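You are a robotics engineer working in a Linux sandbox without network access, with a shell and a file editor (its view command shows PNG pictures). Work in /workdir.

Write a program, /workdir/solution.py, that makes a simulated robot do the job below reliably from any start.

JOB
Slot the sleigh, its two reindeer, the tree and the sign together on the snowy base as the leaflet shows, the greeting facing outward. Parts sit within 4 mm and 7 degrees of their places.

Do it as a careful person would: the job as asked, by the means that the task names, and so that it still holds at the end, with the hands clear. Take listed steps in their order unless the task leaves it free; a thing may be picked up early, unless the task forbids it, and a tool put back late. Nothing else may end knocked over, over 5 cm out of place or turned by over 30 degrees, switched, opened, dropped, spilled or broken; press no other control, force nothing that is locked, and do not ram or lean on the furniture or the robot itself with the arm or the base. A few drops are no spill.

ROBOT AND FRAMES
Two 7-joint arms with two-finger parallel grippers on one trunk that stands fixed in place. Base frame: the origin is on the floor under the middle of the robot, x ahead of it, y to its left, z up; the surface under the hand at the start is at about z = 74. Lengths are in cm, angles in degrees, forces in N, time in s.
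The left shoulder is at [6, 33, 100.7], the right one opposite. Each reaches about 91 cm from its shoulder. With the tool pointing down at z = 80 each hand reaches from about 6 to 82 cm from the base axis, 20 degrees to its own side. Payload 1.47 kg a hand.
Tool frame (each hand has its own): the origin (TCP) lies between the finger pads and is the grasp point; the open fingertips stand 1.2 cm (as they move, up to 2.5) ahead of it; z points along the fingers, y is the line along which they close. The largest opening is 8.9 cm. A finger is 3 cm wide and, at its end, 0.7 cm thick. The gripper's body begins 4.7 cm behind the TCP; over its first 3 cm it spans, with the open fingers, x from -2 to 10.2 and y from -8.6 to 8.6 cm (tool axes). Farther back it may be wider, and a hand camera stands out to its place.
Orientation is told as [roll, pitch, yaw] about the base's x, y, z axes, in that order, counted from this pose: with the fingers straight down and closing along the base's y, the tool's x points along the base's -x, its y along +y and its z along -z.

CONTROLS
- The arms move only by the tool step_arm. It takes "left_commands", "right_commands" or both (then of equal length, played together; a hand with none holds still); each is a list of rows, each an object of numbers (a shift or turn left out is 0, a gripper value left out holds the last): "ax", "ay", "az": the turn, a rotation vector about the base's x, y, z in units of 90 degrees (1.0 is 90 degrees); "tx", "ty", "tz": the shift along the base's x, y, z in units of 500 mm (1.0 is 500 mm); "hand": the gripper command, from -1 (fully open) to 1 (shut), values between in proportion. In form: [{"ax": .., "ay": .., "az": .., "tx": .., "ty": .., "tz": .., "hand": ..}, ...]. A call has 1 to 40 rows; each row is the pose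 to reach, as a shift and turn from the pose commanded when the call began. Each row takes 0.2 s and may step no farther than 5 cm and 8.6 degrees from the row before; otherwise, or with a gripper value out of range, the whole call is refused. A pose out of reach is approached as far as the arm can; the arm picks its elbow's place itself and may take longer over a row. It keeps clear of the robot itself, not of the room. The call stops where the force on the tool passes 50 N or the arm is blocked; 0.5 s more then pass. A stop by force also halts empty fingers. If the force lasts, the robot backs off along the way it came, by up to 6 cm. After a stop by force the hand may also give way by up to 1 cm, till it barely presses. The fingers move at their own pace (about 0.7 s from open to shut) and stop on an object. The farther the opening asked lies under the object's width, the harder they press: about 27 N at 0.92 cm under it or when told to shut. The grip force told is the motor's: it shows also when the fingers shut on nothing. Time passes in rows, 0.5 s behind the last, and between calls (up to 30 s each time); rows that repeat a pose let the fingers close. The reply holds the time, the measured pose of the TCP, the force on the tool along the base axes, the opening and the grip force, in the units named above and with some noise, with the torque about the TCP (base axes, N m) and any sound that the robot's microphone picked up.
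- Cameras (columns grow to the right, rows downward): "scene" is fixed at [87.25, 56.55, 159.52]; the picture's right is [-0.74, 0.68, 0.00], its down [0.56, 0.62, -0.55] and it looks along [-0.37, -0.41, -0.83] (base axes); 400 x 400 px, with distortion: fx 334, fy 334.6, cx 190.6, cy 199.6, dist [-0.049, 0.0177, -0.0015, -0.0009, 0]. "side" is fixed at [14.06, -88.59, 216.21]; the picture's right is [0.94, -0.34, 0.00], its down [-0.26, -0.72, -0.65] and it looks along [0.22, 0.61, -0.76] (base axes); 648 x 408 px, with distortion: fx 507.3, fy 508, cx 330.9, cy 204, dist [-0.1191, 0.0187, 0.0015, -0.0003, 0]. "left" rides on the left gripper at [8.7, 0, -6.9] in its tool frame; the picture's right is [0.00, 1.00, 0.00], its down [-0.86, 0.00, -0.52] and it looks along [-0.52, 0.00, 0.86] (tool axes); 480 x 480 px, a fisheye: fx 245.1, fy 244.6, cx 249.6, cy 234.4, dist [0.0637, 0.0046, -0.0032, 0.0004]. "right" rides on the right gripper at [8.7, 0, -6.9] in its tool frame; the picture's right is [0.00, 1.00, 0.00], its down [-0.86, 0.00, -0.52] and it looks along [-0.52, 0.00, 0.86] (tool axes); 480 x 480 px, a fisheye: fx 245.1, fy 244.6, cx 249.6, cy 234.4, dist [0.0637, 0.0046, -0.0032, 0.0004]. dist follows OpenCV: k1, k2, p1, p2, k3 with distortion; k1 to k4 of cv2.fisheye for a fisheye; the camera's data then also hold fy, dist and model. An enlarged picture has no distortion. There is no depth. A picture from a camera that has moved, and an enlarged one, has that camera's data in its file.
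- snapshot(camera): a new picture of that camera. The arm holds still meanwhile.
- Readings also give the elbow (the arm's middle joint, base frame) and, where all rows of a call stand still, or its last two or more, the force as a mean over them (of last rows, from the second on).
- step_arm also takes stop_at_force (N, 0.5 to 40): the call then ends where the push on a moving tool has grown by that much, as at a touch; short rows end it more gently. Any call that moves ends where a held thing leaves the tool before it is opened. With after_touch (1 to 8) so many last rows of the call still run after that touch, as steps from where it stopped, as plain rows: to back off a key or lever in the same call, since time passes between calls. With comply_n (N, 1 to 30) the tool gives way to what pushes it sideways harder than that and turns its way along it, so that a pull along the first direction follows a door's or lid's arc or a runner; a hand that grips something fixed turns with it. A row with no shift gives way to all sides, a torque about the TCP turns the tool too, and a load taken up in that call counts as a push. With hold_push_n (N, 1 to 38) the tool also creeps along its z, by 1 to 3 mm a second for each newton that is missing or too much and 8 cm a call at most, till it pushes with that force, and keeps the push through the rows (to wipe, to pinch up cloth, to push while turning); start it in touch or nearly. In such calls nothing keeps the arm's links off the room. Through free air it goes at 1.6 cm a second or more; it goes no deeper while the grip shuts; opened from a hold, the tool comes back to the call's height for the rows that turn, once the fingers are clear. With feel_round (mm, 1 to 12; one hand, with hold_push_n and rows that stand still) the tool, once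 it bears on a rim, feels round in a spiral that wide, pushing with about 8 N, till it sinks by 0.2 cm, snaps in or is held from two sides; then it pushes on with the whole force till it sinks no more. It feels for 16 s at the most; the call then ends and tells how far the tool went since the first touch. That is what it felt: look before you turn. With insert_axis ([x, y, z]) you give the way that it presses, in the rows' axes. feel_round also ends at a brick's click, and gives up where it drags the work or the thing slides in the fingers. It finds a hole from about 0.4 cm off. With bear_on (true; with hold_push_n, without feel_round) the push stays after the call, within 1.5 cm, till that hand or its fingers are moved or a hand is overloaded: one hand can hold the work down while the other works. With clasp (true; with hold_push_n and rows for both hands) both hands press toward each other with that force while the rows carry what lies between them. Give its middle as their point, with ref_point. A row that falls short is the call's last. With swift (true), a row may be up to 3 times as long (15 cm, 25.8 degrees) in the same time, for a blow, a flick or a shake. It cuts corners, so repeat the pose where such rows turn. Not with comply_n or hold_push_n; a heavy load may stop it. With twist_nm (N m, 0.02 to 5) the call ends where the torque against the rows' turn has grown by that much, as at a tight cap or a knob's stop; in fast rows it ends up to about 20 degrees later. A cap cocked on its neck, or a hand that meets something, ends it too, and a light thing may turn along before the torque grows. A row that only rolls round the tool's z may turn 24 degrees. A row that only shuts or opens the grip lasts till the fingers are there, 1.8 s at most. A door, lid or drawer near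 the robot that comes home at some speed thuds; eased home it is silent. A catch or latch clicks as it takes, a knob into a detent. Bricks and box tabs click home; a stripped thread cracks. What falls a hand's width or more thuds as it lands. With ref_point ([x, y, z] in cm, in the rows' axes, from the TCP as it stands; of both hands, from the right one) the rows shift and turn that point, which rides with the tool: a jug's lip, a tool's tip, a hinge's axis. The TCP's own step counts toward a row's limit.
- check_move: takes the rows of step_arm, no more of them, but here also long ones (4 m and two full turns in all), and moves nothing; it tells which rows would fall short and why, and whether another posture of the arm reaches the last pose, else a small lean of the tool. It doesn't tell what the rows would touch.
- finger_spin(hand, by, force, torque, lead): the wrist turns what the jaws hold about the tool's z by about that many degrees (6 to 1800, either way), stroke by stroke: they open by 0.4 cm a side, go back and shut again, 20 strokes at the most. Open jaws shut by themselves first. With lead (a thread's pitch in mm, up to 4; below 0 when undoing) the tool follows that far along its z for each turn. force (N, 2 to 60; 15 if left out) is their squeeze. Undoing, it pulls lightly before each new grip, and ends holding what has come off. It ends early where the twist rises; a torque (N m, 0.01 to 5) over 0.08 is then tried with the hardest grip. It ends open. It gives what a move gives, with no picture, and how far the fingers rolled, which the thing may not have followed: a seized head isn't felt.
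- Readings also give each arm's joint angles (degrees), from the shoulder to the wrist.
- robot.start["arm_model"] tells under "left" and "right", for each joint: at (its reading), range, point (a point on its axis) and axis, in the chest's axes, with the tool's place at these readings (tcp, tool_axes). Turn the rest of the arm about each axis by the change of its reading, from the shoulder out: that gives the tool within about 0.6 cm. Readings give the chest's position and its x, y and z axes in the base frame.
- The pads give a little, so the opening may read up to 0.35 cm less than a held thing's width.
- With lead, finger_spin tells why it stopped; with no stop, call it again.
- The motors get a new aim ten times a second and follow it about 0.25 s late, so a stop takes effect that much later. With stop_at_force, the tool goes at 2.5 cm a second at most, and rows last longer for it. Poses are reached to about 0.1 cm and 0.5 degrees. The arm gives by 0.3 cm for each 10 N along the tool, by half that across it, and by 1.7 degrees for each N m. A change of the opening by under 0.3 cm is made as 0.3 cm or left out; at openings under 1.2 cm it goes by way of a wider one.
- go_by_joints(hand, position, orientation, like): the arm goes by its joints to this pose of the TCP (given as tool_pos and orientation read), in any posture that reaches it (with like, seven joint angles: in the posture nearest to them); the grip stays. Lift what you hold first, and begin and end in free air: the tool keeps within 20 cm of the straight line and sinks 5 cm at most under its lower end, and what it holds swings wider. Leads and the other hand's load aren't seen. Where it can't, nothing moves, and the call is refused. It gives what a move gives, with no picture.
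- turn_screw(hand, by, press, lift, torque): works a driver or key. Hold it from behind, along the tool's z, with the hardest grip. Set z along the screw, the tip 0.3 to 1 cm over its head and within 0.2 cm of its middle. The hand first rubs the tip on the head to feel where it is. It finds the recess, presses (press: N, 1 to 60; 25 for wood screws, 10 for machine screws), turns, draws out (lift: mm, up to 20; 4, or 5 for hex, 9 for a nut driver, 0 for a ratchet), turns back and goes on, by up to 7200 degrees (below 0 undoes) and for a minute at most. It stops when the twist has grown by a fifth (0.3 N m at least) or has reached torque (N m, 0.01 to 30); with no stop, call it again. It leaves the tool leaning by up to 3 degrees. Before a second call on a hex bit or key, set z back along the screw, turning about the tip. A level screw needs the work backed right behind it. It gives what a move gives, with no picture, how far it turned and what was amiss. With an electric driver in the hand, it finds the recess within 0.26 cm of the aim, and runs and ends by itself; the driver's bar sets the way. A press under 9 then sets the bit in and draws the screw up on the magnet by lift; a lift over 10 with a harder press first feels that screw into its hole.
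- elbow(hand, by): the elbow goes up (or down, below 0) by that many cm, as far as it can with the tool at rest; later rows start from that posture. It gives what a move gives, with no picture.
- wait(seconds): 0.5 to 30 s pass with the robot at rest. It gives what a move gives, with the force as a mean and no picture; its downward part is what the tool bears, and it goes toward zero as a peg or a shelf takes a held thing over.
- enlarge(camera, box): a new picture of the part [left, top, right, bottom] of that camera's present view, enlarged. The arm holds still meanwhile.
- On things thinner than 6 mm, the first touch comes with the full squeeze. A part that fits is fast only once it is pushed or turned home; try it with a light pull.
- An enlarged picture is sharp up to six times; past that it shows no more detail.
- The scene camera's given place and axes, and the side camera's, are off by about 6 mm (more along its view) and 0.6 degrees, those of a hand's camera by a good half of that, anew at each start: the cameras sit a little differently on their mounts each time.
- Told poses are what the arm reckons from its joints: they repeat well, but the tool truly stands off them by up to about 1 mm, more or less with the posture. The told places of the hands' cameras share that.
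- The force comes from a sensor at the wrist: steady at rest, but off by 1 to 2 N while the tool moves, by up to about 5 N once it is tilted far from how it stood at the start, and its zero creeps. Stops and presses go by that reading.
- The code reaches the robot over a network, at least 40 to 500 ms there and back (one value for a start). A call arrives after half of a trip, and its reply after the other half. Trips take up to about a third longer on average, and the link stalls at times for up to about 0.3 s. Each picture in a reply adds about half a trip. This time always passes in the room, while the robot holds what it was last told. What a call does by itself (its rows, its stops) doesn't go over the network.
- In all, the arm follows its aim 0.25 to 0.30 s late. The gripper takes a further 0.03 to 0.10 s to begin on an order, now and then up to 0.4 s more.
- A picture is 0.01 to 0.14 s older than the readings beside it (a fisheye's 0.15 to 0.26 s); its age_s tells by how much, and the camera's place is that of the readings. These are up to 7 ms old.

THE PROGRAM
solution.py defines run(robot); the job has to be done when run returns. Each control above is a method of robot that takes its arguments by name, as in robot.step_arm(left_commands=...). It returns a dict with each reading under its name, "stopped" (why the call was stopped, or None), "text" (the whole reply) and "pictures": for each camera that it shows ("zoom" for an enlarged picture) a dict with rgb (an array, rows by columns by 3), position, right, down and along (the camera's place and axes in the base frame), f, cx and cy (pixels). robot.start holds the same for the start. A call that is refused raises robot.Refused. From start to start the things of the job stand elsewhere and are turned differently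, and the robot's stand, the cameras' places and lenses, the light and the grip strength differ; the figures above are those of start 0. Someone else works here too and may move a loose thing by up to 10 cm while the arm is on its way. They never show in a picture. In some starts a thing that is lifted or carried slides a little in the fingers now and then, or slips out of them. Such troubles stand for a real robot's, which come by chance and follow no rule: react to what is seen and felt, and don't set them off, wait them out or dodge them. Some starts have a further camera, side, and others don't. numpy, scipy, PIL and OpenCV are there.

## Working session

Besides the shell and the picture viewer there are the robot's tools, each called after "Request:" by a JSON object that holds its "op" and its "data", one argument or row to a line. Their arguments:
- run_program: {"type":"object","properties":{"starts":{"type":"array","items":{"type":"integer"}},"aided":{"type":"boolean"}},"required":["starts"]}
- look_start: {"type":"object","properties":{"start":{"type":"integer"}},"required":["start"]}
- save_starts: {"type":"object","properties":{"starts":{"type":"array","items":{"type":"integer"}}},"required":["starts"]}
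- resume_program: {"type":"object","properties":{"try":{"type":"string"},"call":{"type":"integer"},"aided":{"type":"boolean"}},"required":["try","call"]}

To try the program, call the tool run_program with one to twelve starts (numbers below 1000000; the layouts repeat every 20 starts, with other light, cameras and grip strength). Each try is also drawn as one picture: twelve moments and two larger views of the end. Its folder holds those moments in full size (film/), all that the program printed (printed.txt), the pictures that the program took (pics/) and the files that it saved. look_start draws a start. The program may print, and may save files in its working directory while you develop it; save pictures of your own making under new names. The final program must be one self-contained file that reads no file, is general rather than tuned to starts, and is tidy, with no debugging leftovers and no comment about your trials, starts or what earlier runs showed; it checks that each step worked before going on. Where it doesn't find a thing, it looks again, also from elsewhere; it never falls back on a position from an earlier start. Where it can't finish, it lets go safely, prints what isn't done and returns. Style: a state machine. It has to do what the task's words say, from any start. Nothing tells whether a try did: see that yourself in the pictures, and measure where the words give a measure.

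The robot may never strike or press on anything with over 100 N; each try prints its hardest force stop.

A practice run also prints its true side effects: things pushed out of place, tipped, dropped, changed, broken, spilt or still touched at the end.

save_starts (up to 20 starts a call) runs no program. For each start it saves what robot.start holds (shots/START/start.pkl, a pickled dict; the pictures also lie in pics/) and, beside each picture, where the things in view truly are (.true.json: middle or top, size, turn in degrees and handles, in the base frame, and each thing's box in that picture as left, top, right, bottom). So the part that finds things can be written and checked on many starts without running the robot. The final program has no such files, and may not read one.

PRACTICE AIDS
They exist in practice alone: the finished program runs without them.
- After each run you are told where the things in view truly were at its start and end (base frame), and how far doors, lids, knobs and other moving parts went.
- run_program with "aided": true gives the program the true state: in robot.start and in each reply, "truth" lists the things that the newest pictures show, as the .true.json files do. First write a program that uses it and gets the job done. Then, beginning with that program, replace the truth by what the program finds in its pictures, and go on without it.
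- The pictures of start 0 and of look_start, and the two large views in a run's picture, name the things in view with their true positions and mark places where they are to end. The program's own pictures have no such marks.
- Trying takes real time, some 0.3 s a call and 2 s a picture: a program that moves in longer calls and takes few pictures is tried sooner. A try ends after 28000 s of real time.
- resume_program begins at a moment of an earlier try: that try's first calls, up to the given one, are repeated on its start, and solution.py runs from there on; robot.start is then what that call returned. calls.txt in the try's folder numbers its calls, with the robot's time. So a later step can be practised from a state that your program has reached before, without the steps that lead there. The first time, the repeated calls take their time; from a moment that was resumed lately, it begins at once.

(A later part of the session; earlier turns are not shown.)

View /workdir/tmp/s.png

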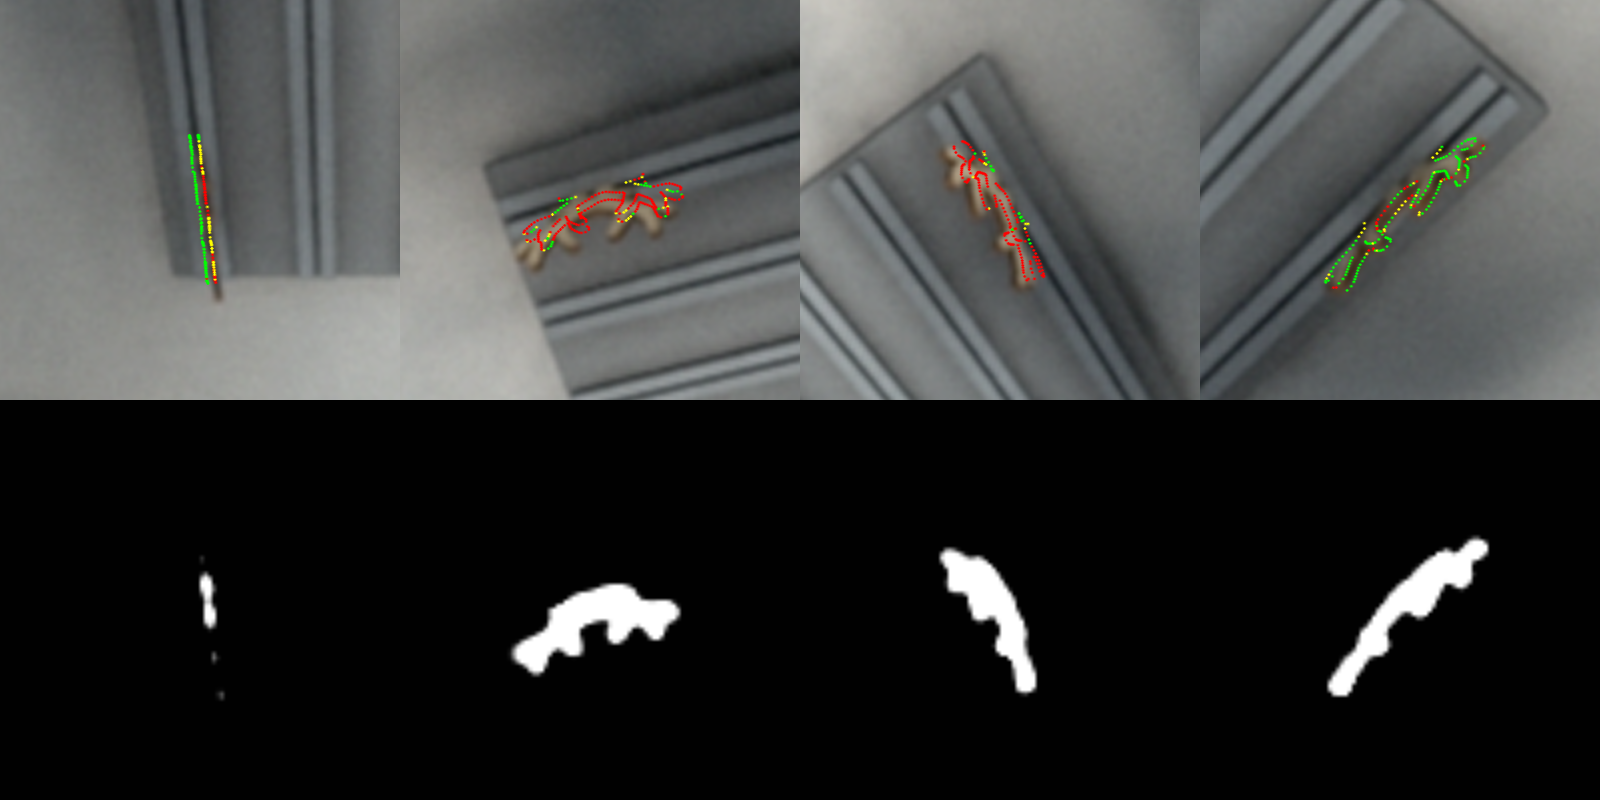

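```bash
cd /workdir; ls; ls dev src old; wc -l src/*; cat build.sh
```

```text
build.sh
dev
old
pics
runs
shots
solution.py
src
start0
tmp
dev:
ba0.py
ba1.py
ba2.py
ba3.py
base0.py
base1.py
chk1.py
e1.py
e2.py
e3.py
e4.py
ed.py
footer.py
h_cand.py
h_drop.py
h_exp.py
h_move.py
h_state.py
h_x.py
ins.py
ins.sh
kin0.py
l0.py
l1.py
l2.py
l3.py
l4.py
l5.py
lf0.py
lf1.py
lf2.py
lib.py
look1.py
mc.py
mc2.py
mc3.py
mc4.py
mkstate.py
o2.py
o3.py
outl.py
p1.py
p2.py
p3.py
q1.py
q10.py
q11.py
q2.py
q3.py
q4.py
q5.py
q6.py
q7.py
q8.py
q9.py
raw.py
reach1.py
s1.py
show.py
stitch.py
sum.py
t1.py
t2.py
t3.py
t4.py
t5.py
t6.py
t7.py
t8.py
t9.py
vis0.py
wallo.py
x1.py
x2.py
x3.py
x4.py
z1.py

old:
d_plan_shove.py
explore.py
src_v2
src_v3a
src_v3b
src_v3c
src_v4a

src:
a_model.py
b_vision.py
c_arm.py
d_plan.py
e_find.py
f_job.py
   418 src/a_model.py
   459 src/b_vision.py
   351 src/c_arm.py
   409 src/d_plan.py
   251 src/e_find.py
   575 src/f_job.py
  2463 total
#!/bin/bash
# ./build.sh: clean;  ./build.sh dev [extra.py ...]: with logging
cd /workdir
python - "$@" <<'Q'
import glob,sys
s='\n\n'.join(open(f).read().rstrip('\n')+'\n' for f in sorted(glob.glob('src/[a-z]_*.py')))
if len(sys.argv)>1:
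    s+=open('dev/footer.py').read()
    for f in sys.argv[2:]: s+='\n'+open(f).read()
    s+='\n_wrap_all()\n'
open('solution.py','w').write(s); compile(s,'solution.py','exec')
Q
```

```bash
cd /workdir; cat src/f_job.py
```

```text
# ------------------------------------------------------------------ the job

PATIENCE, RECOVERIES, FAILURES = 20, 7, 3
HOME_GAP = 0.08


def descent(T, height, aside=(0, 0), fade=1., gentle=()):
    """Rows down to T from this height; they are short near the gentle heights, where a touch may come.

    They keep to one side of T by the given shift, which fades out below the given height.
    """
    poses = []
    while True:
        poses.append(flat(*np.multiply(aside, np.clip(height / fade, 0, 1)), height) @ T)
        if height <= 0:
            return poses[:1] + poses + [T, T]
        height = max(height - (.15 if any(-.3 < height - h < .45 for h in gentle) else .4), 0)


def beside(arm, T, distance):
    """The pose shifted along its closing line, toward the shoulder."""
    return shifted(T, T[:3, 1] * distance * np.sign(T[:3, 1] @ (arm.shoulder - T[:3, 3])))


def backed_off(T, distance):
    return T @ flat(0, 0, -distance)


def lower_onto(arm, T, top):
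    """Goes over T and comes down on it, gently from where the fingertips pass this height, unless that is blocked."""
    height, way = max(top + arm.hang([T]) + 1 - T[2, 3], 1), way_out(T)
    above = shifted(T, way * height / way[2])
    over = at_height(above, max(arm.pose[2, 3], above[2, 3]))
    arm.must(arm.go(arm.line(arm.pose, over) + arm.line(over, above, pace=2.5)))
    while True:
        poses = descent(T, height, way[:2] * height / way[2], height)
        stopped = arm.follow([arm.leaned(P, min(arm.slack(T) - .1, 1)) for P in poses], stop_at_force=5)
        left = arm.pose[2, 3] - T[2, 3]
        if left < (.15 if stopped else .4):
            return
        if left > height - .4:
            raise Trouble(stopped or 'the ' + arm.side + ' arm fell short')
        height = left


def touch_down(arm, T):
    """Goes on down from T until the fingertips touch."""
    arm.follow([raised(T, -depth) for depth in np.linspace(.05, .6, 12)], stop_at_force=2.5)


def withdraw(arm, opening):
    """Opens the fingers, draws them off, and steps aside for a look."""
    arm.held = None
    arm.grip(opening)
    start = arm.aim
    way = way_out(start)
    up = shifted(start, way * max(arm.clear_height(start) - start[2, 3], 2) / way[2])
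    arm.must(arm.follow(arm.line(start, up, pace=2) + arm.line(up, at_height(beside(arm, up, 7), up[2, 3]))))


def set_free(arm):
    """Takes an empty hand that is down among things up out of them."""
    if arm.held is None and arm.pose[2, 3] < arm.clear_height(arm.pose) - 1:
        withdraw(arm, min(arm.rounded_width + 1.5, FULL_OPENING))


def closes_on(arm, width):
    """Closes the fingers firmly on this width. Returns whether they stopped on something there."""
    arm.grip(max(width - 1.1, 0))
    return abs(arm.width - width + .05) < .13 if width == PLY else abs(arm.width - width + .15) < .5


def take_hold(rig, arm, slab, grasp):
    """Closes the fingers on the base's part or the rack's rails. Returns False if the slab is no longer there."""
    T = slab.pose @ grasp
    arm.other.park()
    arm.travel(at_height(beside(arm, T, 4.5), arm.clear_height(T)), opening_for(handle_width(slab)))
    if not sight(rig, arm, slab, apply(slab.pose, grasp[:3, 3] * [1, 1, 0])):
        find_again(rig, arm, slab)
        return False
    top = near(rig.obstacles(), T[:3, 3], 3)[:, 2].max(initial=slab.pose[2, 3] + RAIL_HEIGHT)
    lower_onto(arm, slab.pose @ grasp, top)
    if not closes_on(arm, handle_width(slab)):
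        raise Trouble('the fingers found no hold on the ' + slab.name)
    return True


def drag(arm, slab, target):
    """Slides the base or a rack, which the hand holds, over the table to the target."""
    start, grasp = slab.pose, inv(slab.pose) @ arm.aim
    shift, turn = difference(target, start)
    path = between(start, target, int(np.linalg.norm(shift) / .45 + abs(turn[2]) / 1.5) + 2)
    try:
        arm.follow([T @ grasp for T in path + path[-1:]], stop_at_force=20)
    finally:
        moved = arm.pose @ inv(grasp)
        slab.local = flat(*moved[:2, 3], start[2, 3], yaw_of(moved))
        slab.drawn += start[0, 3] - moved[0, 3]


def shift_rack(rig, rack, distance):
    """Slides a rack away from the robot by this distance, and finds where it then stands."""
    arm, _, grasp = plan_slide(rig, rack, flat(distance, 0) @ rack.pose)
    if take_hold(rig, arm, rack, grasp):
        drag(arm, rack, flat(distance, 0) @ rack.pose)
        withdraw(arm, opening_for(handle_width(rack)))
        if not sight(rig, arm, rack, apply(rack.pose, grasp[:3, 3] * [1, 1, 0])):
            find_again(rig, arm, rack)


class Job:
    """The state machine. Each state is a method that returns the next state, or None at the end."""

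    def __init__(self, robot):
        self.rig = Rig(robot)
        self.todo, self.failed = list(self.rig.parts), []
        self.uncalibrated = list(self.rig.arms.values())
        self.visits = collections.Counter()
        self.part = self.plan = self.sighted = self.meeting = None
        self.lean, self.catches, self.inspections = (0, 0), 0, 0

    def run(self):
        state = self.stretch
        while state is not None:
            self.visits[state, self.part] += 1
            patient = self.tries(state) <= (RECOVERIES if state == self.recover else PATIENCE)
            try:
                state = state() if patient else self.give_up()
            except Dropped as trouble:
                print('Trouble:', trouble)
                state = self.choose
            except Trouble as trouble:
                print('Trouble:', trouble)
                state = self.recover
        left = self.failed + self.todo
        print('Not done: ' + ', '.join(part.name for part in left) if left else 'All parts are in place.')

    @property
    def arm(self):
        return self.plan.arm

    @property
    def holder(self):
        return next((arm for arm in self.rig.arms.values() if arm.held is not None), None)

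    @property
    def seated(self):
        """The tool's pose when the held part is home."""
        return self.rig.base.pose @ self.plan.goal @ inv(self.part.local)

    def tries(self, state):
        return self.visits[state, self.part]

    def places(self):
        """The points over the base that are still to be reached, each with its arm; the next one comes first."""
        arms = {part: self.rig.arms[part.rack.side] for part in [self.part] + self.todo}
        arms[self.part] = self.arm.other if self.plan.goal is None else self.arm
        return [(arm, apply(part.goal, part.top) + (part.travel + 1) * UP) for part, arm in arms.items()]

    def base_is_far(self):
        """Whether sliding the base helps: for all places once it has a first part to hold it by, later at need."""
        base, places, plan = self.rig.base, self.places(), self.plan
        mounted = len(self.rig.parts) - len(self.todo + self.failed)
        if mounted == 0 or self.tries(self.draw_base) >= 3:
            return False
        if mounted > 1 and plan.goal is not None:
            if plan.arm.slack(raised(base.pose @ plan.goal @ plan.grasp, self.part.travel + 1)) > 1:
                return False
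        urgent = places if mounted == 1 else places[:1]
        excess = overreach(base.pose, urgent)
        return excess > 1 and overreach(base_target(self.rig, places), urgent) + 1 < excess

    def rack_excess(self):
        """By how much the rack that bears the next part stands too far off."""
        part, rack = self.part, self.part.parent
        if rack not in self.rig.racks.values() or self.tries(self.draw_rack) > 3:
            return 0
        point = apply(part.local, part.top - 2 * UP) if part.shelved else apply(part.local, part.middle) + 2 * UP
        return overreach(rack.pose, [(self.rig.arms[rack.side], point)])

    def redo(self, parts):
        """Puts parts that have left their places back at the head of the list."""
        for part in parts:
            part.lose()
        self.todo = [part for part in parts if part not in self.todo] + self.todo

    def post_watcher(self):
        seated = self.rig.base.pose @ self.plan.goal @ self.plan.grasp
        watch(self.arm.other, seated[:3, 3], seated[:3, 1])

    # -- getting ready

    def stretch(self):
        """Brings both arms into an easy posture."""
        for arm in self.rig.arms.values():
            arm.unwind()
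        return self.choose

    def choose(self):
        """Decides what comes next; parts are taken in the leaflet's order."""
        if any(slab.local is None for slab in self.rig.slabs):
            return self.survey
        if self.uncalibrated:
            return self.calibrate
        ready = [part for part in self.todo if not set(part.mates) & set(self.todo + self.failed)]
        if not ready:
            self.part = None
            return self.inspect if self.inspections < 3 else self.restore
        self.part = part = ready[0]
        if not part.shelved and self.sighted is not part:
            return self.seek
        if self.rack_excess() > .5:
            return self.draw_rack
        self.plan = plan_direct(self.rig, part) or plan_relay(self.rig, part)
        if self.plan is None or len(part.missed) > 2 + 2 * self.tries(self.tow):
            return self.tow
        return self.draw_base if self.base_is_far() else self.approach

    def survey(self):
        """Finds the base and both racks, and the table's near edge."""
        rig, views = self.rig, []
        for lookout in LOOKOUTS:
            for arm in rig.arms.values():
                arm.travel(arm.on_own_side(*lookout))
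            views += [arm.snapshot() for arm in rig.arms.values()]
            missing = [slab for slab in rig.slabs if slab.local is None and not search(rig, slab, views[-2:])]
            if not missing:
                rig.edge = table_edge(TableMap(views, TABLE_Z, xs=(10, 45))) or rig.edge
                rig.far = rig.base.far_end
                return self.choose
        raise Trouble('the ' + missing[0].name + ' is not to be seen')

    def calibrate(self):
        """Finds how one hand's camera sits on its mount."""
        arm = self.uncalibrated[-1]
        if calibrate(self.rig, arm):
            self.uncalibrated.pop()
        else:
            find_again(self.rig, arm, self.rig.base)
        return self.choose

    def draw_base(self):
        """Slides the base to where the arms reach the places on it, by a part that is then checked like a new one."""
        rig, base = self.rig, self.rig.base
        target, self.sighted = base_target(rig, self.places()), None
        arm, part, grasp = plan_slide(rig, base, target)
        if not take_hold(rig, arm, base, grasp):
            return self.choose
        self.part, self.plan = part, Plan(arm, PLY, inv(part.local) @ grasp, part.goal)
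        self.todo.insert(0, part)
        self.lean, self.catches = (0, 0), 0
        arm.take(part, self.plan.grasp)
        drag(arm, base, target)
        self.post_watcher()
        return self.gauge if sight(rig, arm, base, apply(base.pose, part.goal[:3, 3])) else self.lift

    def draw_rack(self):
        """Slides a rack nearer until the arm reaches the next part."""
        self.sighted = None
        shift_rack(self.rig, self.part.parent, -self.rack_excess() - .5)
        return self.choose

    # -- slotting one part in

    def approach(self):
        """Goes over the part and finds just where it stands in its rack."""
        rig, arm, part = self.rig, self.arm, self.part
        pick = part.pose @ self.plan.grasp
        arm.travel(at_height(beside(arm, pick, 4.5), arm.clear_height(pick)), opening_for(self.plan.width))
        if not part.shelved:
            return self.grip
        if self.plan.goal is not None:
            self.post_watcher()
        view = sight(rig, arm, part.rack, part.centre)
        if view is None:
            find_again(rig, arm, part.rack)
            return self.choose
        if fit([view], [part], rig.scene, slider(part, (0, 1)), (.5, .1), (1.5, 0)).share() > .55:
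            return self.grip
        part.lose()
        return self.choose

    def grip(self):
        """Takes the part and lifts it off."""
        rig, arm, part, self.sighted = self.rig, self.arm, self.part, None
        pick, shelved, part.shelved = part.pose @ self.plan.grasp, part.shelved, False
        around = apply(part.pose, part.rim) if shelved else near(rig.obstacles(), pick[:3, 3], 12)
        part.missed.append(self.plan.grasp)
        lower_onto(arm, pick, around[:, 2].max())
        if self.plan.width != PLY and headroom(rig, pick, self.plan.width) < .1:
            touch_down(arm, pick)
        if not closes_on(arm, self.plan.width):
            raise Trouble('the fingers did not close on the ' + part.name)
        slotted = part.is_slotted(rig.base)
        arm.take(part, self.plan.grasp)
        if slotted and self.plan.goal is not None:
            self.plan = self.plan._replace(goal=min(part.goals, key=lambda goal: abs(rig.base.pose @ goal - part.pose).sum()))
            self.post_watcher()
            return self.insert
        arm.must(arm.move(shifted(pick, 1.5 * way_out(pick)), pace=.5))
        if self.plan.width == PLY:
            part.missed.pop()
        return self.carry

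    def carry(self):
        """Brings the part over its place; finds just where that is, and how the part sits between the pads."""
        rig, arm, part = self.rig, self.arm, self.part
        if self.plan.goal is None:
            return self.meet
        T = self.seated
        if arm.slack(raised(T, part.travel)) < -2:
            return self.put_down
        arm.travel(at_height(T, max(arm.clear_height(T), T[2, 3] + part.travel + 2)))
        self.post_watcher()
        if not sight(rig, arm, rig.base, apply(rig.base.pose, self.plan.goal[:3, 3])):
            find_again(rig, arm, rig.base)
            return self.carry
        view = side_view(rig, arm.other, part.centre - 4 * UP, 190)
        if view is not None and fit_slip(rig, arm, view) is not None:
            if part.name == 'sign' and self.tries(self.carry) < 4 and faces_wrong_way(rig, view, part):
                part.local = part.local @ flat(0, 0, 0, 180)
                return self.carry
        if not can_place(rig, part, self.plan.width, inv(part.local), self.plan.goal, 0):
            self.plan = self.plan._replace(goal=None)
            return self.meet
        return self.aim

    def aim(self):
        """Lowers the part to just above its slots and looks once more, also at how its mates lean."""
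        rig, arm, part, goal = self.rig, self.arm, self.part, self.plan.goal
        hover = raised(self.seated, part.travel + 1)
        arm.must(arm.follow(arm.line(arm.pose, hover, pace=2) + [hover]))
        view = sight(rig, arm, rig.base, apply(rig.base.pose, goal[:3, 3]))
        if view is None:
            return self.carry
        side, leans = side_view(rig, arm.other, part.centre), []
        if side is not None:
            fit_slip(rig, arm, side)
        axes, priors = ((0, 1, 5), (.15, .15, 2)) if part.name == 'seat' else ((1, 3, 5), (.1, .3, .3))
        fit([view], [part], rig.scene, slider(part, axes, part.middle), priors)
        for mate in part.mates:
            mate.local, joint = mate.goal, raised(goal, part.depth)[:3, 3]
            match = fit([view] + [side] * (side is not None), [mate], rig.scene, slider(mate, (0, 3), (0, 0, .45)),
                        (.1 if mate.mates else .02, 1.5), (0, 2.5))
            leans.append(apply(mate.local @ inv(mate.goal), joint) - joint)
            mate.local = mate.goal
            if match.count() > 60 and match.share() < .25:
                self.redo([mate])
                return self.put_down
        self.lean, self.catches = (rig.base.pose[:3, :3] @ np.mean(leans or [0 * UP], 0))[:2], 0
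        return self.insert

    def insert(self):
        """Slides the part down until it is home or catches."""
        T, part = raised(self.seated, HOME_GAP), self.part
        way = descent(T, self.arm.pose[2, 3] - T[2, 3], self.lean, part.depth, (part.travel + .1, part.depth + .1, .1))
        self.arm.follow(way, stop_at_force=6)
        return self.gauge

    def gauge(self):
        """Looks from the side whether the part is home, or has given way between the pads."""
        view = side_view(self.rig, self.arm.other, self.part.centre)
        slip = fit_slip(self.rig, self.arm, view) if view is not None else None
        shift, angle = self.part.misfit(self.rig.base)
        if abs(shift[:2]).max() > .7:
            return self.lift
        if shift[2] < .25 and angle < 3:
            return self.release
        return self.insert if slip is not None and slip > .25 else self.feel

    def feel(self):
        """Feels round for the slot where the part has caught; where that does not help, it aims anew."""
        arm, base, start = self.arm, self.rig.base, self.arm.pose
        self.catches += 1
        if self.catches > 3:
            return self.lift
        arm.step([{}] * 2, hold_push_n=9, feel_round=3 if self.catches < 3 else 5, insert_axis=[0, 0, -1])
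        shift = (arm.pose - start)[:3, 3]
        if shift[2] < -.2:
            base.local = flat(*shift[:2]) @ base.local
        return self.insert

    def lift(self):
        """Draws a part that will not go home out again, to aim anew or, after that, to take it afresh."""
        arm = self.arm
        height = self.seated[2, 3] + self.part.travel + 2
        arm.must(arm.move(at_height(arm.aim, max(height, arm.aim[2, 3])), pace=.6))
        return self.carry if self.tries(self.lift) % 3 else self.put_down

    def release(self):
        """Lets go and draws the hand clear."""
        self.part.goal = self.plan.goal
        self.part.attach(self.rig.base, self.part.goal)
        withdraw(self.arm, opening_for(self.plan.width))
        return self.check

    def check(self):
        """Looks from above and from the side whether the part sits in its place."""
        rig, part = self.rig, self.part
        views = [sight(rig, self.arm, rig.base, part.centre), side_view(rig, self.arm.other, part.centre)]
        views = [view for view in views if view is not None]
        if sits_right(rig, part, views):
            self.todo.remove(part)
        else:
            part.lose()
        self.redo(knocked_off(rig, views))
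        return self.choose

    # -- passing a part from hand to hand

    def meet(self):
        """Brings the held part to where the other hand can take it by a grasp that fits."""
        rig, giver, part = self.rig, self.arm, self.part
        giver.other.park()
        giver.travel(at_height(giver.pose, giver.clear_height(giver.pose)))
        fit_load(rig, giver, [giver.look(part.centre, 380)])
        meeting = plan_meeting(rig, giver, part, inv(part.local), self.plan.width)
        if meeting is None:
            return self.put_down
        _, self.meeting, T = meeting
        giver.travel(T @ inv(part.local))
        lookout = beside(giver.other, backed_off(T @ self.meeting.grasp, 13), 12 if self.plan.width == PLY else 0)
        giver.other.travel(lookout, opening_for(self.meeting.width) + .8)
        return self.hand_over

    def hand_over(self):
        """The other hand looks, closes in and takes the part; then the first lets go."""
        rig, giver, part, plan = self.rig, self.arm, self.part, self.meeting
        taker = plan.arm
        views = [giver.look(part.centre, 380), taker.look(part.centre, 260)]
        if not fit_load(rig, giver, views):
            return self.back_away
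        ways = [backed_off(part.pose @ plan.grasp, distance) for distance in (12, 7)]
        taker.must(taker.follow(taker.line(taker.pose, ways[0], pace=2) + taker.line(*ways, pace=2) + ways[1:]))
        if not (fit_load(rig, giver, views + [taker.look(part.centre, 260)])
                and hands_clear(inv(part.local), self.plan.width, plan.grasp, plan.width, .1)):
            return self.back_away
        T = part.pose @ plan.grasp
        way = [backed_off(T, distance) for distance in np.r_[7, np.linspace(7, 0, 15), 0]]
        if taker.follow(way, stop_at_force=4) or not closes_on(taker, plan.width):
            return self.back_away
        opening, self.plan = opening_for(self.plan.width), plan
        taker.take(part, plan.grasp)
        giver.grip(opening)
        giver.must(giver.move(backed_off(giver.aim, 12), pace=1.5))
        giver.park()
        return self.carry

    def back_away(self):
        """Takes the other hand off a part that it could not take."""
        taker = self.arm.other
        taker.grip(opening_for(self.meeting.width) + .8)
        taker.must(taker.move(backed_off(self.part.pose @ self.meeting.grasp, 15), pace=1.5))
        return self.meet if self.tries(self.back_away) % 2 else self.put_down

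    # -- when something has gone wrong

    def recover(self):
        """Frees the hands and brings them into an easy posture; a held part stays held."""
        for arm in sorted(self.rig.arms.values(), key=lambda arm: arm.held is not None):
            set_free(arm)
            arm.unwind()
        if self.holder is None:
            return self.choose
        return self.carry if self.holder.held in self.todo else self.put_down

    def seek(self):
        """Looks for a part that is not where it ought to be: where it last was, then farther and farther off."""
        rig, part = self.rig, self.part
        part.lose()
        last = apply(part.last_pose, part.middle)
        spots = [last] + [last + [x, y, 0] for x, y in ((-13, 0), (0, 13), (0, -13), (9, 0))]
        for spot in spots + [slab.pose[:3, 3] for slab in (part.rack, rig.base)]:
            views = look_round(rig, spot)
            self.redo(knocked_off(rig, views))
            if locate(rig, part, views):
                if part.is_home(rig.base):
                    part.attach(rig.base, part.goal)
                    self.todo.remove(part)
                self.sighted = part
                return self.choose
        return self.give_up

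    def tow(self):
        """Draws a part that no hand can take, under the shut fingertips, to where there is more room."""
        rig, part, self.sighted = self.rig, self.part, None
        loose = not part.shelved and not part.is_slotted(rig.base)
        plan = plan_tow(rig, part) if loose and self.tries(self.tow) % 4 else None
        if plan is None:
            return self.postpone
        arm, T, shift = plan
        arm.other.park()
        arm.travel(at_height(T, arm.clear_height(T)), 0)
        lower_onto(arm, T, near(rig.obstacles(), T[:3, 3], 12)[:, 2].max())
        touch_down(arm, T)
        T = at_height(T, arm.pose[2, 3] - .25)
        arm.follow([T, T] + arm.line(T, shifted(T, shift), pace=.5), stop_at_force=15)
        part.attach(None, shifted(part.pose, (arm.pose - T)[:3, 3]))
        arm.must(arm.move(raised(arm.pose, 1.5), pace=1))
        return self.choose

    def postpone(self):
        """Leaves a part that no hand can get at until the others have made room."""
        if self.tries(self.postpone) > 2:
            return self.give_up
        self.todo.remove(self.part)
        self.todo.append(self.part)
        return self.choose

    def put_down(self):
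        """Lays the held part on a free spot of the table."""
        rig, arm = self.rig, self.holder
        part, spot = arm.held, free_spot(rig, arm)
        arm.other.park()
        T = tool_at(spot, yaw_and_tilt(arm.pose)[0])
        T = raised(T, arm.hang([T]) - .5)
        arm.travel(raised(T, 4))
        arm.follow(descent(T, 4), stop_at_force=3)
        part.lose()
        withdraw(arm, opening_for(min(arm.width, 7.8)))
        return self.choose

    def give_up(self):
        """Leaves the present part undone and goes on with the others, or ends."""
        if self.part in self.todo:
            self.todo.remove(self.part)
            self.failed.append(self.part)
            self.visits.clear()
            if len(self.failed) < FAILURES:
                return self.recover
        return None if self.tries(self.finish) > 1 else self.finish

    # -- ending

    def inspect(self):
        """Looks the whole scene over from both sides; parts that are off go back on the list."""
        rig, views = self.rig, []
        for arm in rig.arms.values():
            for end in (-9, 9):
                focus = apply(rig.base.pose, (end, 0, 3))
                hover_over(arm, focus, 90 * np.sign(end), 34, 25)
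                if not views and not sight(rig, arm, rig.base, focus):
                    find_again(rig, arm, rig.base)
                    return self.inspect
                views.append(side_view(rig, arm, focus, 260))
            arm.park()
        views = [view for view in views if view is not None]
        off = [part for part in rig.parts if part not in self.todo + self.failed and not sits_right(rig, part, views, True)]
        self.redo(off)
        self.inspections += 1 if off else 3
        return self.choose

    def restore(self):
        """Slides the racks back to where they stood."""
        for rack in self.rig.racks.values():
            if rack.drawn > 2:
                shift_rack(self.rig, rack, rack.drawn)
                return self.restore
        return self.finish

    def finish(self):
        """Lets go of whatever is held and parks the arms."""
        self.part = None
        self.failed, self.todo = self.failed + self.todo, []
        for arm in self.rig.arms.values():
            set_free(arm)
        if self.holder is not None:
            self.put_down()
        for arm in self.rig.arms.values():
            arm.park()
        return None


def run(robot):
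    Job(robot).run()
```

```bash
cd /workdir; cat src/e_find.py
```

```text
# ------------------------------------------------------------------ finding things

LOOKOUTS = ((52, 40, 106, -90), (42, 22, 108, -30), (60, 24, 102, -70), (36, 44, 102, -50))


def aimed_at(target, yaw, distance, tilt=(0, 0)):
    """The tool's pose from which its camera has the target in full view, ahead of the fingers."""
    T = tool_at((0, 0, 0), yaw, tilt)
    T[:3, 3] = target - apply(T @ CAMERA_MOUNT, distance * np.array([0, -.17, .985]))
    return T


def hover_over(arm, target, roll, distance, lean=0, opening=None):
    """Takes the camera over the target, with the last joint at about this roll and the wrist leaned back."""
    away = target - arm.shoulder
    yaw = np.degrees(np.arctan2(away[1], away[0])) + arm.sign * (roll - 180)
    T = aimed_at(target, yaw, distance, lean * unit(np.cross(away, UP))[:2])
    arm.travel(at_height(T, max(T[2, 3], arm.clear_height(T) - 1)), opening)


def refit(rig, slab, views, focus):
    """Fits the base or a rack to the views, with its parts or else bare. Keeps the old pose where they disagree."""
    before, needed = slab.local, slice(0 if slab is rig.base else 1, 2)
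    for targets, span in itertools.product((rig.group(slab), [slab]), (.6, 2)):
        place = slider(slab, (0, 1, 2, 5), apply(inv(slab.pose), focus))
        match = fit(views, targets, rig.scene, place, (1, 1, .08, 3), (span, span, 0, 1 + span))
        agrees = match.share() > .6 and match.support[needed].min() > .55 and match.support[0] > .3
        if match.count() > 60 and agrees and match.spread[needed].max() < .08:
            return True
        slab.local = before
    return False


def search(rig, slab, views, near_to=None):
    """Searches wide views for the base or a rack. Returns whether it was found."""
    table, group = TableMap(views, TABLE_Z + slab.size[2]), rig.group(slab)
    before, best = slab.local, (.55, None)
    for candidate in slab_candidates(table, slab, 4, near_to):
        view = min(views, key=lambda view: np.linalg.norm(view.camera[:3, 3] - candidate[:3, 3]))
        slab.local = candidate
        match = fit([view], group if near_to is None else [slab], group, slider(slab, (0, 1, 5)), (1, 1, 3), (.8, .8, 3))
        score = (match.share() + match.support[:2].min()) / 2
        if match.count() > 150 and score > best[0]:
            best = (score, slab.local)
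    slab.local = before if best[1] is None else best[1]
    return best[1] is not None


def find_again(rig, arm, slab):
    """Finds the base or a rack that is no longer where it was, from one place after another."""
    last = slab.pose
    for roll, near_to in ((None, last), (90, last), (-90, last), (20, None)):
        if roll is None:
            arm.travel(at_height(arm.pose, max(arm.clear_height(arm.pose), 97)))
        else:
            hover_over(arm, last[:3, 3], roll, 30)
        if search(rig, slab, [arm.snapshot()], near_to):
            return
    raise Trouble('the ' + slab.name + ' is not to be seen')


def sight(rig, arm, slab, focus):
    """Looks at a point of the base or a rack from where the arm is. Returns the view if the slab is there."""
    view = arm.look(focus)
    return view if refit(rig, slab, [view], focus) else None


def calibrate(rig, arm):
    """Finds how the arm's camera truly sits on its mount, from the base seen in several postures."""
    base, views, sightings = rig.base, [], []
    marks = np.c_[np.vstack(SLOTS), np.zeros(4 * len(SLOTS))]
    arm.other.park()
    for roll, lean, distance in ((115, 0, 20), (60, 22, 26), (0, 0, 20), (-60, 22, 26), (-115, 0, 20)):
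        focus = apply(base.pose, (-2.5, 0, 0))
        hover_over(arm, focus, roll, distance, lean)
        view = arm.look(focus)
        place = slider(base, range(6), (-2.5, 0, 0))
        match = fit([view], rig.group(base), rig.scene, place, (1, 1, .4, 1, 1, 3), (2, 2, 0, 0, 0, 3))
        pixels = view.pixels(apply(base.pose, marks))
        level = flat(*base.pose[:2, 3], TABLE_Z + BASE_SIZE[2], yaw_of(base.pose))
        place(np.zeros(6))
        if match.count() < 100 or match.support[:2].min() < .55:
            return False
        base.local = level
        views.append(view)
        sightings.append((view.contains(pixels), pixels))

    def placer():
        move_base, mount = slider(base, (0, 1, 2, 5)), arm.mount_error

        def place(x):
            move_base(x[6:])
            arm.mount_error = mount @ twist(x[:6])
        return place

    def misfit(x):
        place(x)
        errors = [(view.pixels(apply(base.pose, marks)) - pixels)[inside].ravel()
                  for view, (inside, pixels) in zip(views, sightings)]
        return np.concatenate(errors + [4 * x / priors])

    before, place, priors = arm.mount_error, placer(), np.array([.4, .4, .4, .6, .6, .6, 2, 2, .04, 3])
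    if np.abs(misfit(least_squares(misfit, np.zeros(10)).x)[:-10]).mean() > 3:
        arm.mount_error = before
        return False
    fit(views, rig.group(base), rig.scene, placer(), priors / 8, reach=6)
    return True


# ------------------------------------------------------------------ watching from the side


def watch(watcher, target, across):
    """Posts an arm where its camera sees the other hand work at the target, about along this closing line."""
    options = []
    for yaw, distance, spin in itertools.product(range(0, 360, 10), (43, 50), (0, -30, 30)):
        heading = flat(0, 0, 0, yaw)[:3, 0]
        T = aimed_at(target, yaw, distance, 34 * np.cross(heading, UP)[:2])
        T = pose(target, spin * unit(target - (T @ CAMERA_MOUNT)[:3, 3])) @ pose(-target) @ T
        askew = min(angle_between(heading, across), angle_between(heading, -across))
        gap = gap_to_line(apply(T, [[0, 0, 0], [0, 0, -WRIST_BACK]]), watcher.other.shoulder, target)
        crossed = np.cross(target - watcher.other.shoulder, T[:3, 3] - target)[2] * watcher.sign < 0
        cost = (watcher.strain(T) + max(4 - watcher.slack(T), 0) + (askew / 50) ** 4 + max(21 - gap, 0) / 3 + 20 * crossed
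                + distance / 40 + abs(spin) / 100 + np.linalg.norm(T[:3, 3] - watcher.pose[:3, 3]) / 100)
        options.append((cost, T))
    T = min(options, key=lambda option: option[0])[1]
    shift, turn = difference(T, watcher.pose)
    if np.linalg.norm(shift) > 3 or np.linalg.norm(turn) > 5:
        watcher.travel(T)


def side_view(rig, watcher, focus, size=150):
    """A picture whose camera is set right by what it shows of the base, or None if that does not agree."""
    view = watcher.look(focus, size)
    told = view.told

    def place(x):
        view.told = told @ twist(x)

    match = fit([view], rig.group(rig.base), rig.scene, place, (.1, .1, .1, .4, .4, .3), (0, 0, 0, .8, .8, 0))
    return view if match.count() > 60 and match.share() > .55 else None


def fit_slip(rig, arm, view):
    """Finds how the held part has slid between the pads. Returns by how far, or None if it is not seen."""
    part, before = arm.held, arm.held.local
    for spans in ((.8, 1.2, 8), (2.2, 2.8, 20)):
        match = fit([view], [part], rig.scene, slider(part, (0, 2, 4), part.middle, arm.pose), (1, 1, 8), spans)
        slight = (abs(match.x) < 2 * match.spread + [.12, .08, 1.2]).all()
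        if match.count() > 30 and match.support.min() > .5 and (slight or match.share() > .65):
            if slight:
                at_joint = (part.local - before)[0] @ [0, 0, part.depth / 2, 1]
                part.local = flat(at_joint / (1 + (match.spread[0] / .025) ** 2), 0) @ before
            return abs(apply(part.local, part.rim) - apply(before, part.rim)).max()
        part.local = before
    return None


def fit_load(rig, arm, views):
    """Finds just how a part that was picked up anyhow sits in the hand. Returns whether it is seen."""
    part, before = arm.held, arm.held.local
    for spans in ((.5, 0, .5, 0, 5, 5), (1.8, 0, 1, 0, 15, 9)):
        fit(views, [part], rig.scene, slider(part, range(6), part.middle, arm.pose), (.8, .3, .5, 4, 9, 7), spans)
        match = fit(views, [part], rig.scene, slider(part, range(6), part.middle, arm.pose), (.3, .2, .3, 3, 5, 3))
        if match.count() > 60 and match.share() > .65:
            return True
        part.local = before
    return False


def sits_right(rig, part, views, if_hidden=False):
    """Whether the views show the part in its place on the base."""
    for spans in (None, (.6, 0, .8, 0, 0, 0)):
        match = fit(views, [part], rig.scene, slider(part, range(6), part.middle), (.15, .15, .3, 3, 3, 2), spans)
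        home, part.local = part.is_home(rig.base), part.goal
        if match.count() < 40:
            return if_hidden
        if match.share() > .6:
            return home
    return False


def knocked_off(rig, views):
    """The parts on the base that the views plainly show to be out of their places."""
    match = fit(views, rig.group(rig.base), rig.scene, slider(rig.base, (0, 1)), (.01, .01))
    mounted = [part for part in rig.group(rig.base)[1:] if part.local is part.goal]
    return [part for part in mounted
            if match.count(part) > 80 and match.share(part) < .3 and not sits_right(rig, part, views, True)]


def faces_wrong_way(rig, view, sign):
    """Whether the view shows the dark line of letters on what is taken for the sign's back, or none on its front."""
    side = np.sign(apply(inv(sign.pose), view.camera[:3, 3])[1])
    points = np.array([[(x, side * PLY / 2, z) for x in np.linspace(-3.5, 3.5, 57)] for z in (1.15, 1.7, 1.9, 2.5)])
    pixels, bodies = view.pixels(apply(sign.pose, points)), rig.scene + view.hands
    clear = (view.cast(pixels.reshape(-1, 2), bodies)[2] == bodies.index(sign)).reshape(4, -1).all(0)
    if clear.sum() < 8:
        return False
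    light = view.sample(pixels)[:, clear, 0].mean(1)
    return (light[1:3].mean() < .92 * light[[0, 3]].mean()) != (side < 0)


# ------------------------------------------------------------------ looking for lost parts


def settle(rig, part):
    """Lays a part that is seen lying onto what bears it, and makes that its parent."""
    T = resting(rig, part, part.pose)
    if abs(apply(T, part.rim) - apply(part.pose, part.rim)).max() < .45:
        part.local = T
    bearers = [slab for slab in rig.slabs if slab.heights(part.centre[None])[0] > TABLE_Z]
    part.attach(bearers[0] if bearers else None)


def locate(rig, part, views):
    """Searches the views for a lost part, however it stands or lies. Returns whether it was found."""
    silhouettes, found = [Silhouette(view, part, rig.scene) for view in views], []
    starts = [(T, None) for _, T in likely_poses(part, silhouettes, 6)]
    starts += [(T, (2, 0, 1, 0, 10, 0)) for T in (part.rack.pose @ part.home, rig.base.pose @ part.goal)]
    stencil = Stencil(part)
    for T, spans in starts:
        part.local = T
        match = fit(views, [part], rig.scene, slider(part, range(6), part.middle), (.4, .3, .4, 6, 6, 6), spans, 5)
        filled = stencil.score(silhouettes, part.pose[None, :3, :3], apply(part.pose, stencil.middle)[None])[0]
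        if match.count() > 80 and filled > 0 and match.share() + min(filled, 2) / 10 > .75:
            found.append((match.share() + filled / 4, part.pose))
    part.local = max(found, key=lambda option: option[0])[1] if found else None
    if part.local is None:
        return False
    if part.name == 'seat' and part.local[2, 2] < 0:
        part.local = part.local @ OVER
    if part.name not in ('wall', 'body') and part.local[:3, 0] @ part.last_pose[:3, 0] < 0:
        part.local = part.local @ flat(0, 0, 0, 180)
    settle(rig, part)
    return True


def look_round(rig, spot):
    """Views of this spot from four sides; the base and the racks in them are found anew."""
    spot = np.r_[spot[:2], TABLE_Z + 2]
    stand = np.r_[np.clip(spot[0], rig.edge + 4, rig.far - 2), spot[1:]]
    slacks = {arm: arm.slack(tool_at(stand + 17 * UP, 0)) for arm in rig.arms.values()}
    arm, views = max(slacks, key=lambda arm: slacks[arm] if slacks[arm] < 45 else 45 - slacks[arm]), []
    arm.other.park()
    for roll in (110, 35, -35, -110):
        hover_over(arm, stand, roll, 26, opening=FULL_OPENING)
        views.append(arm.look(spot, 330))
    for slab in rig.slabs:
        if len(near(apply(slab.pose, slab.rim), spot, 9)) and not refit(rig, slab, views, spot):
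            search(rig, slab, views, slab.pose)
    return views
```

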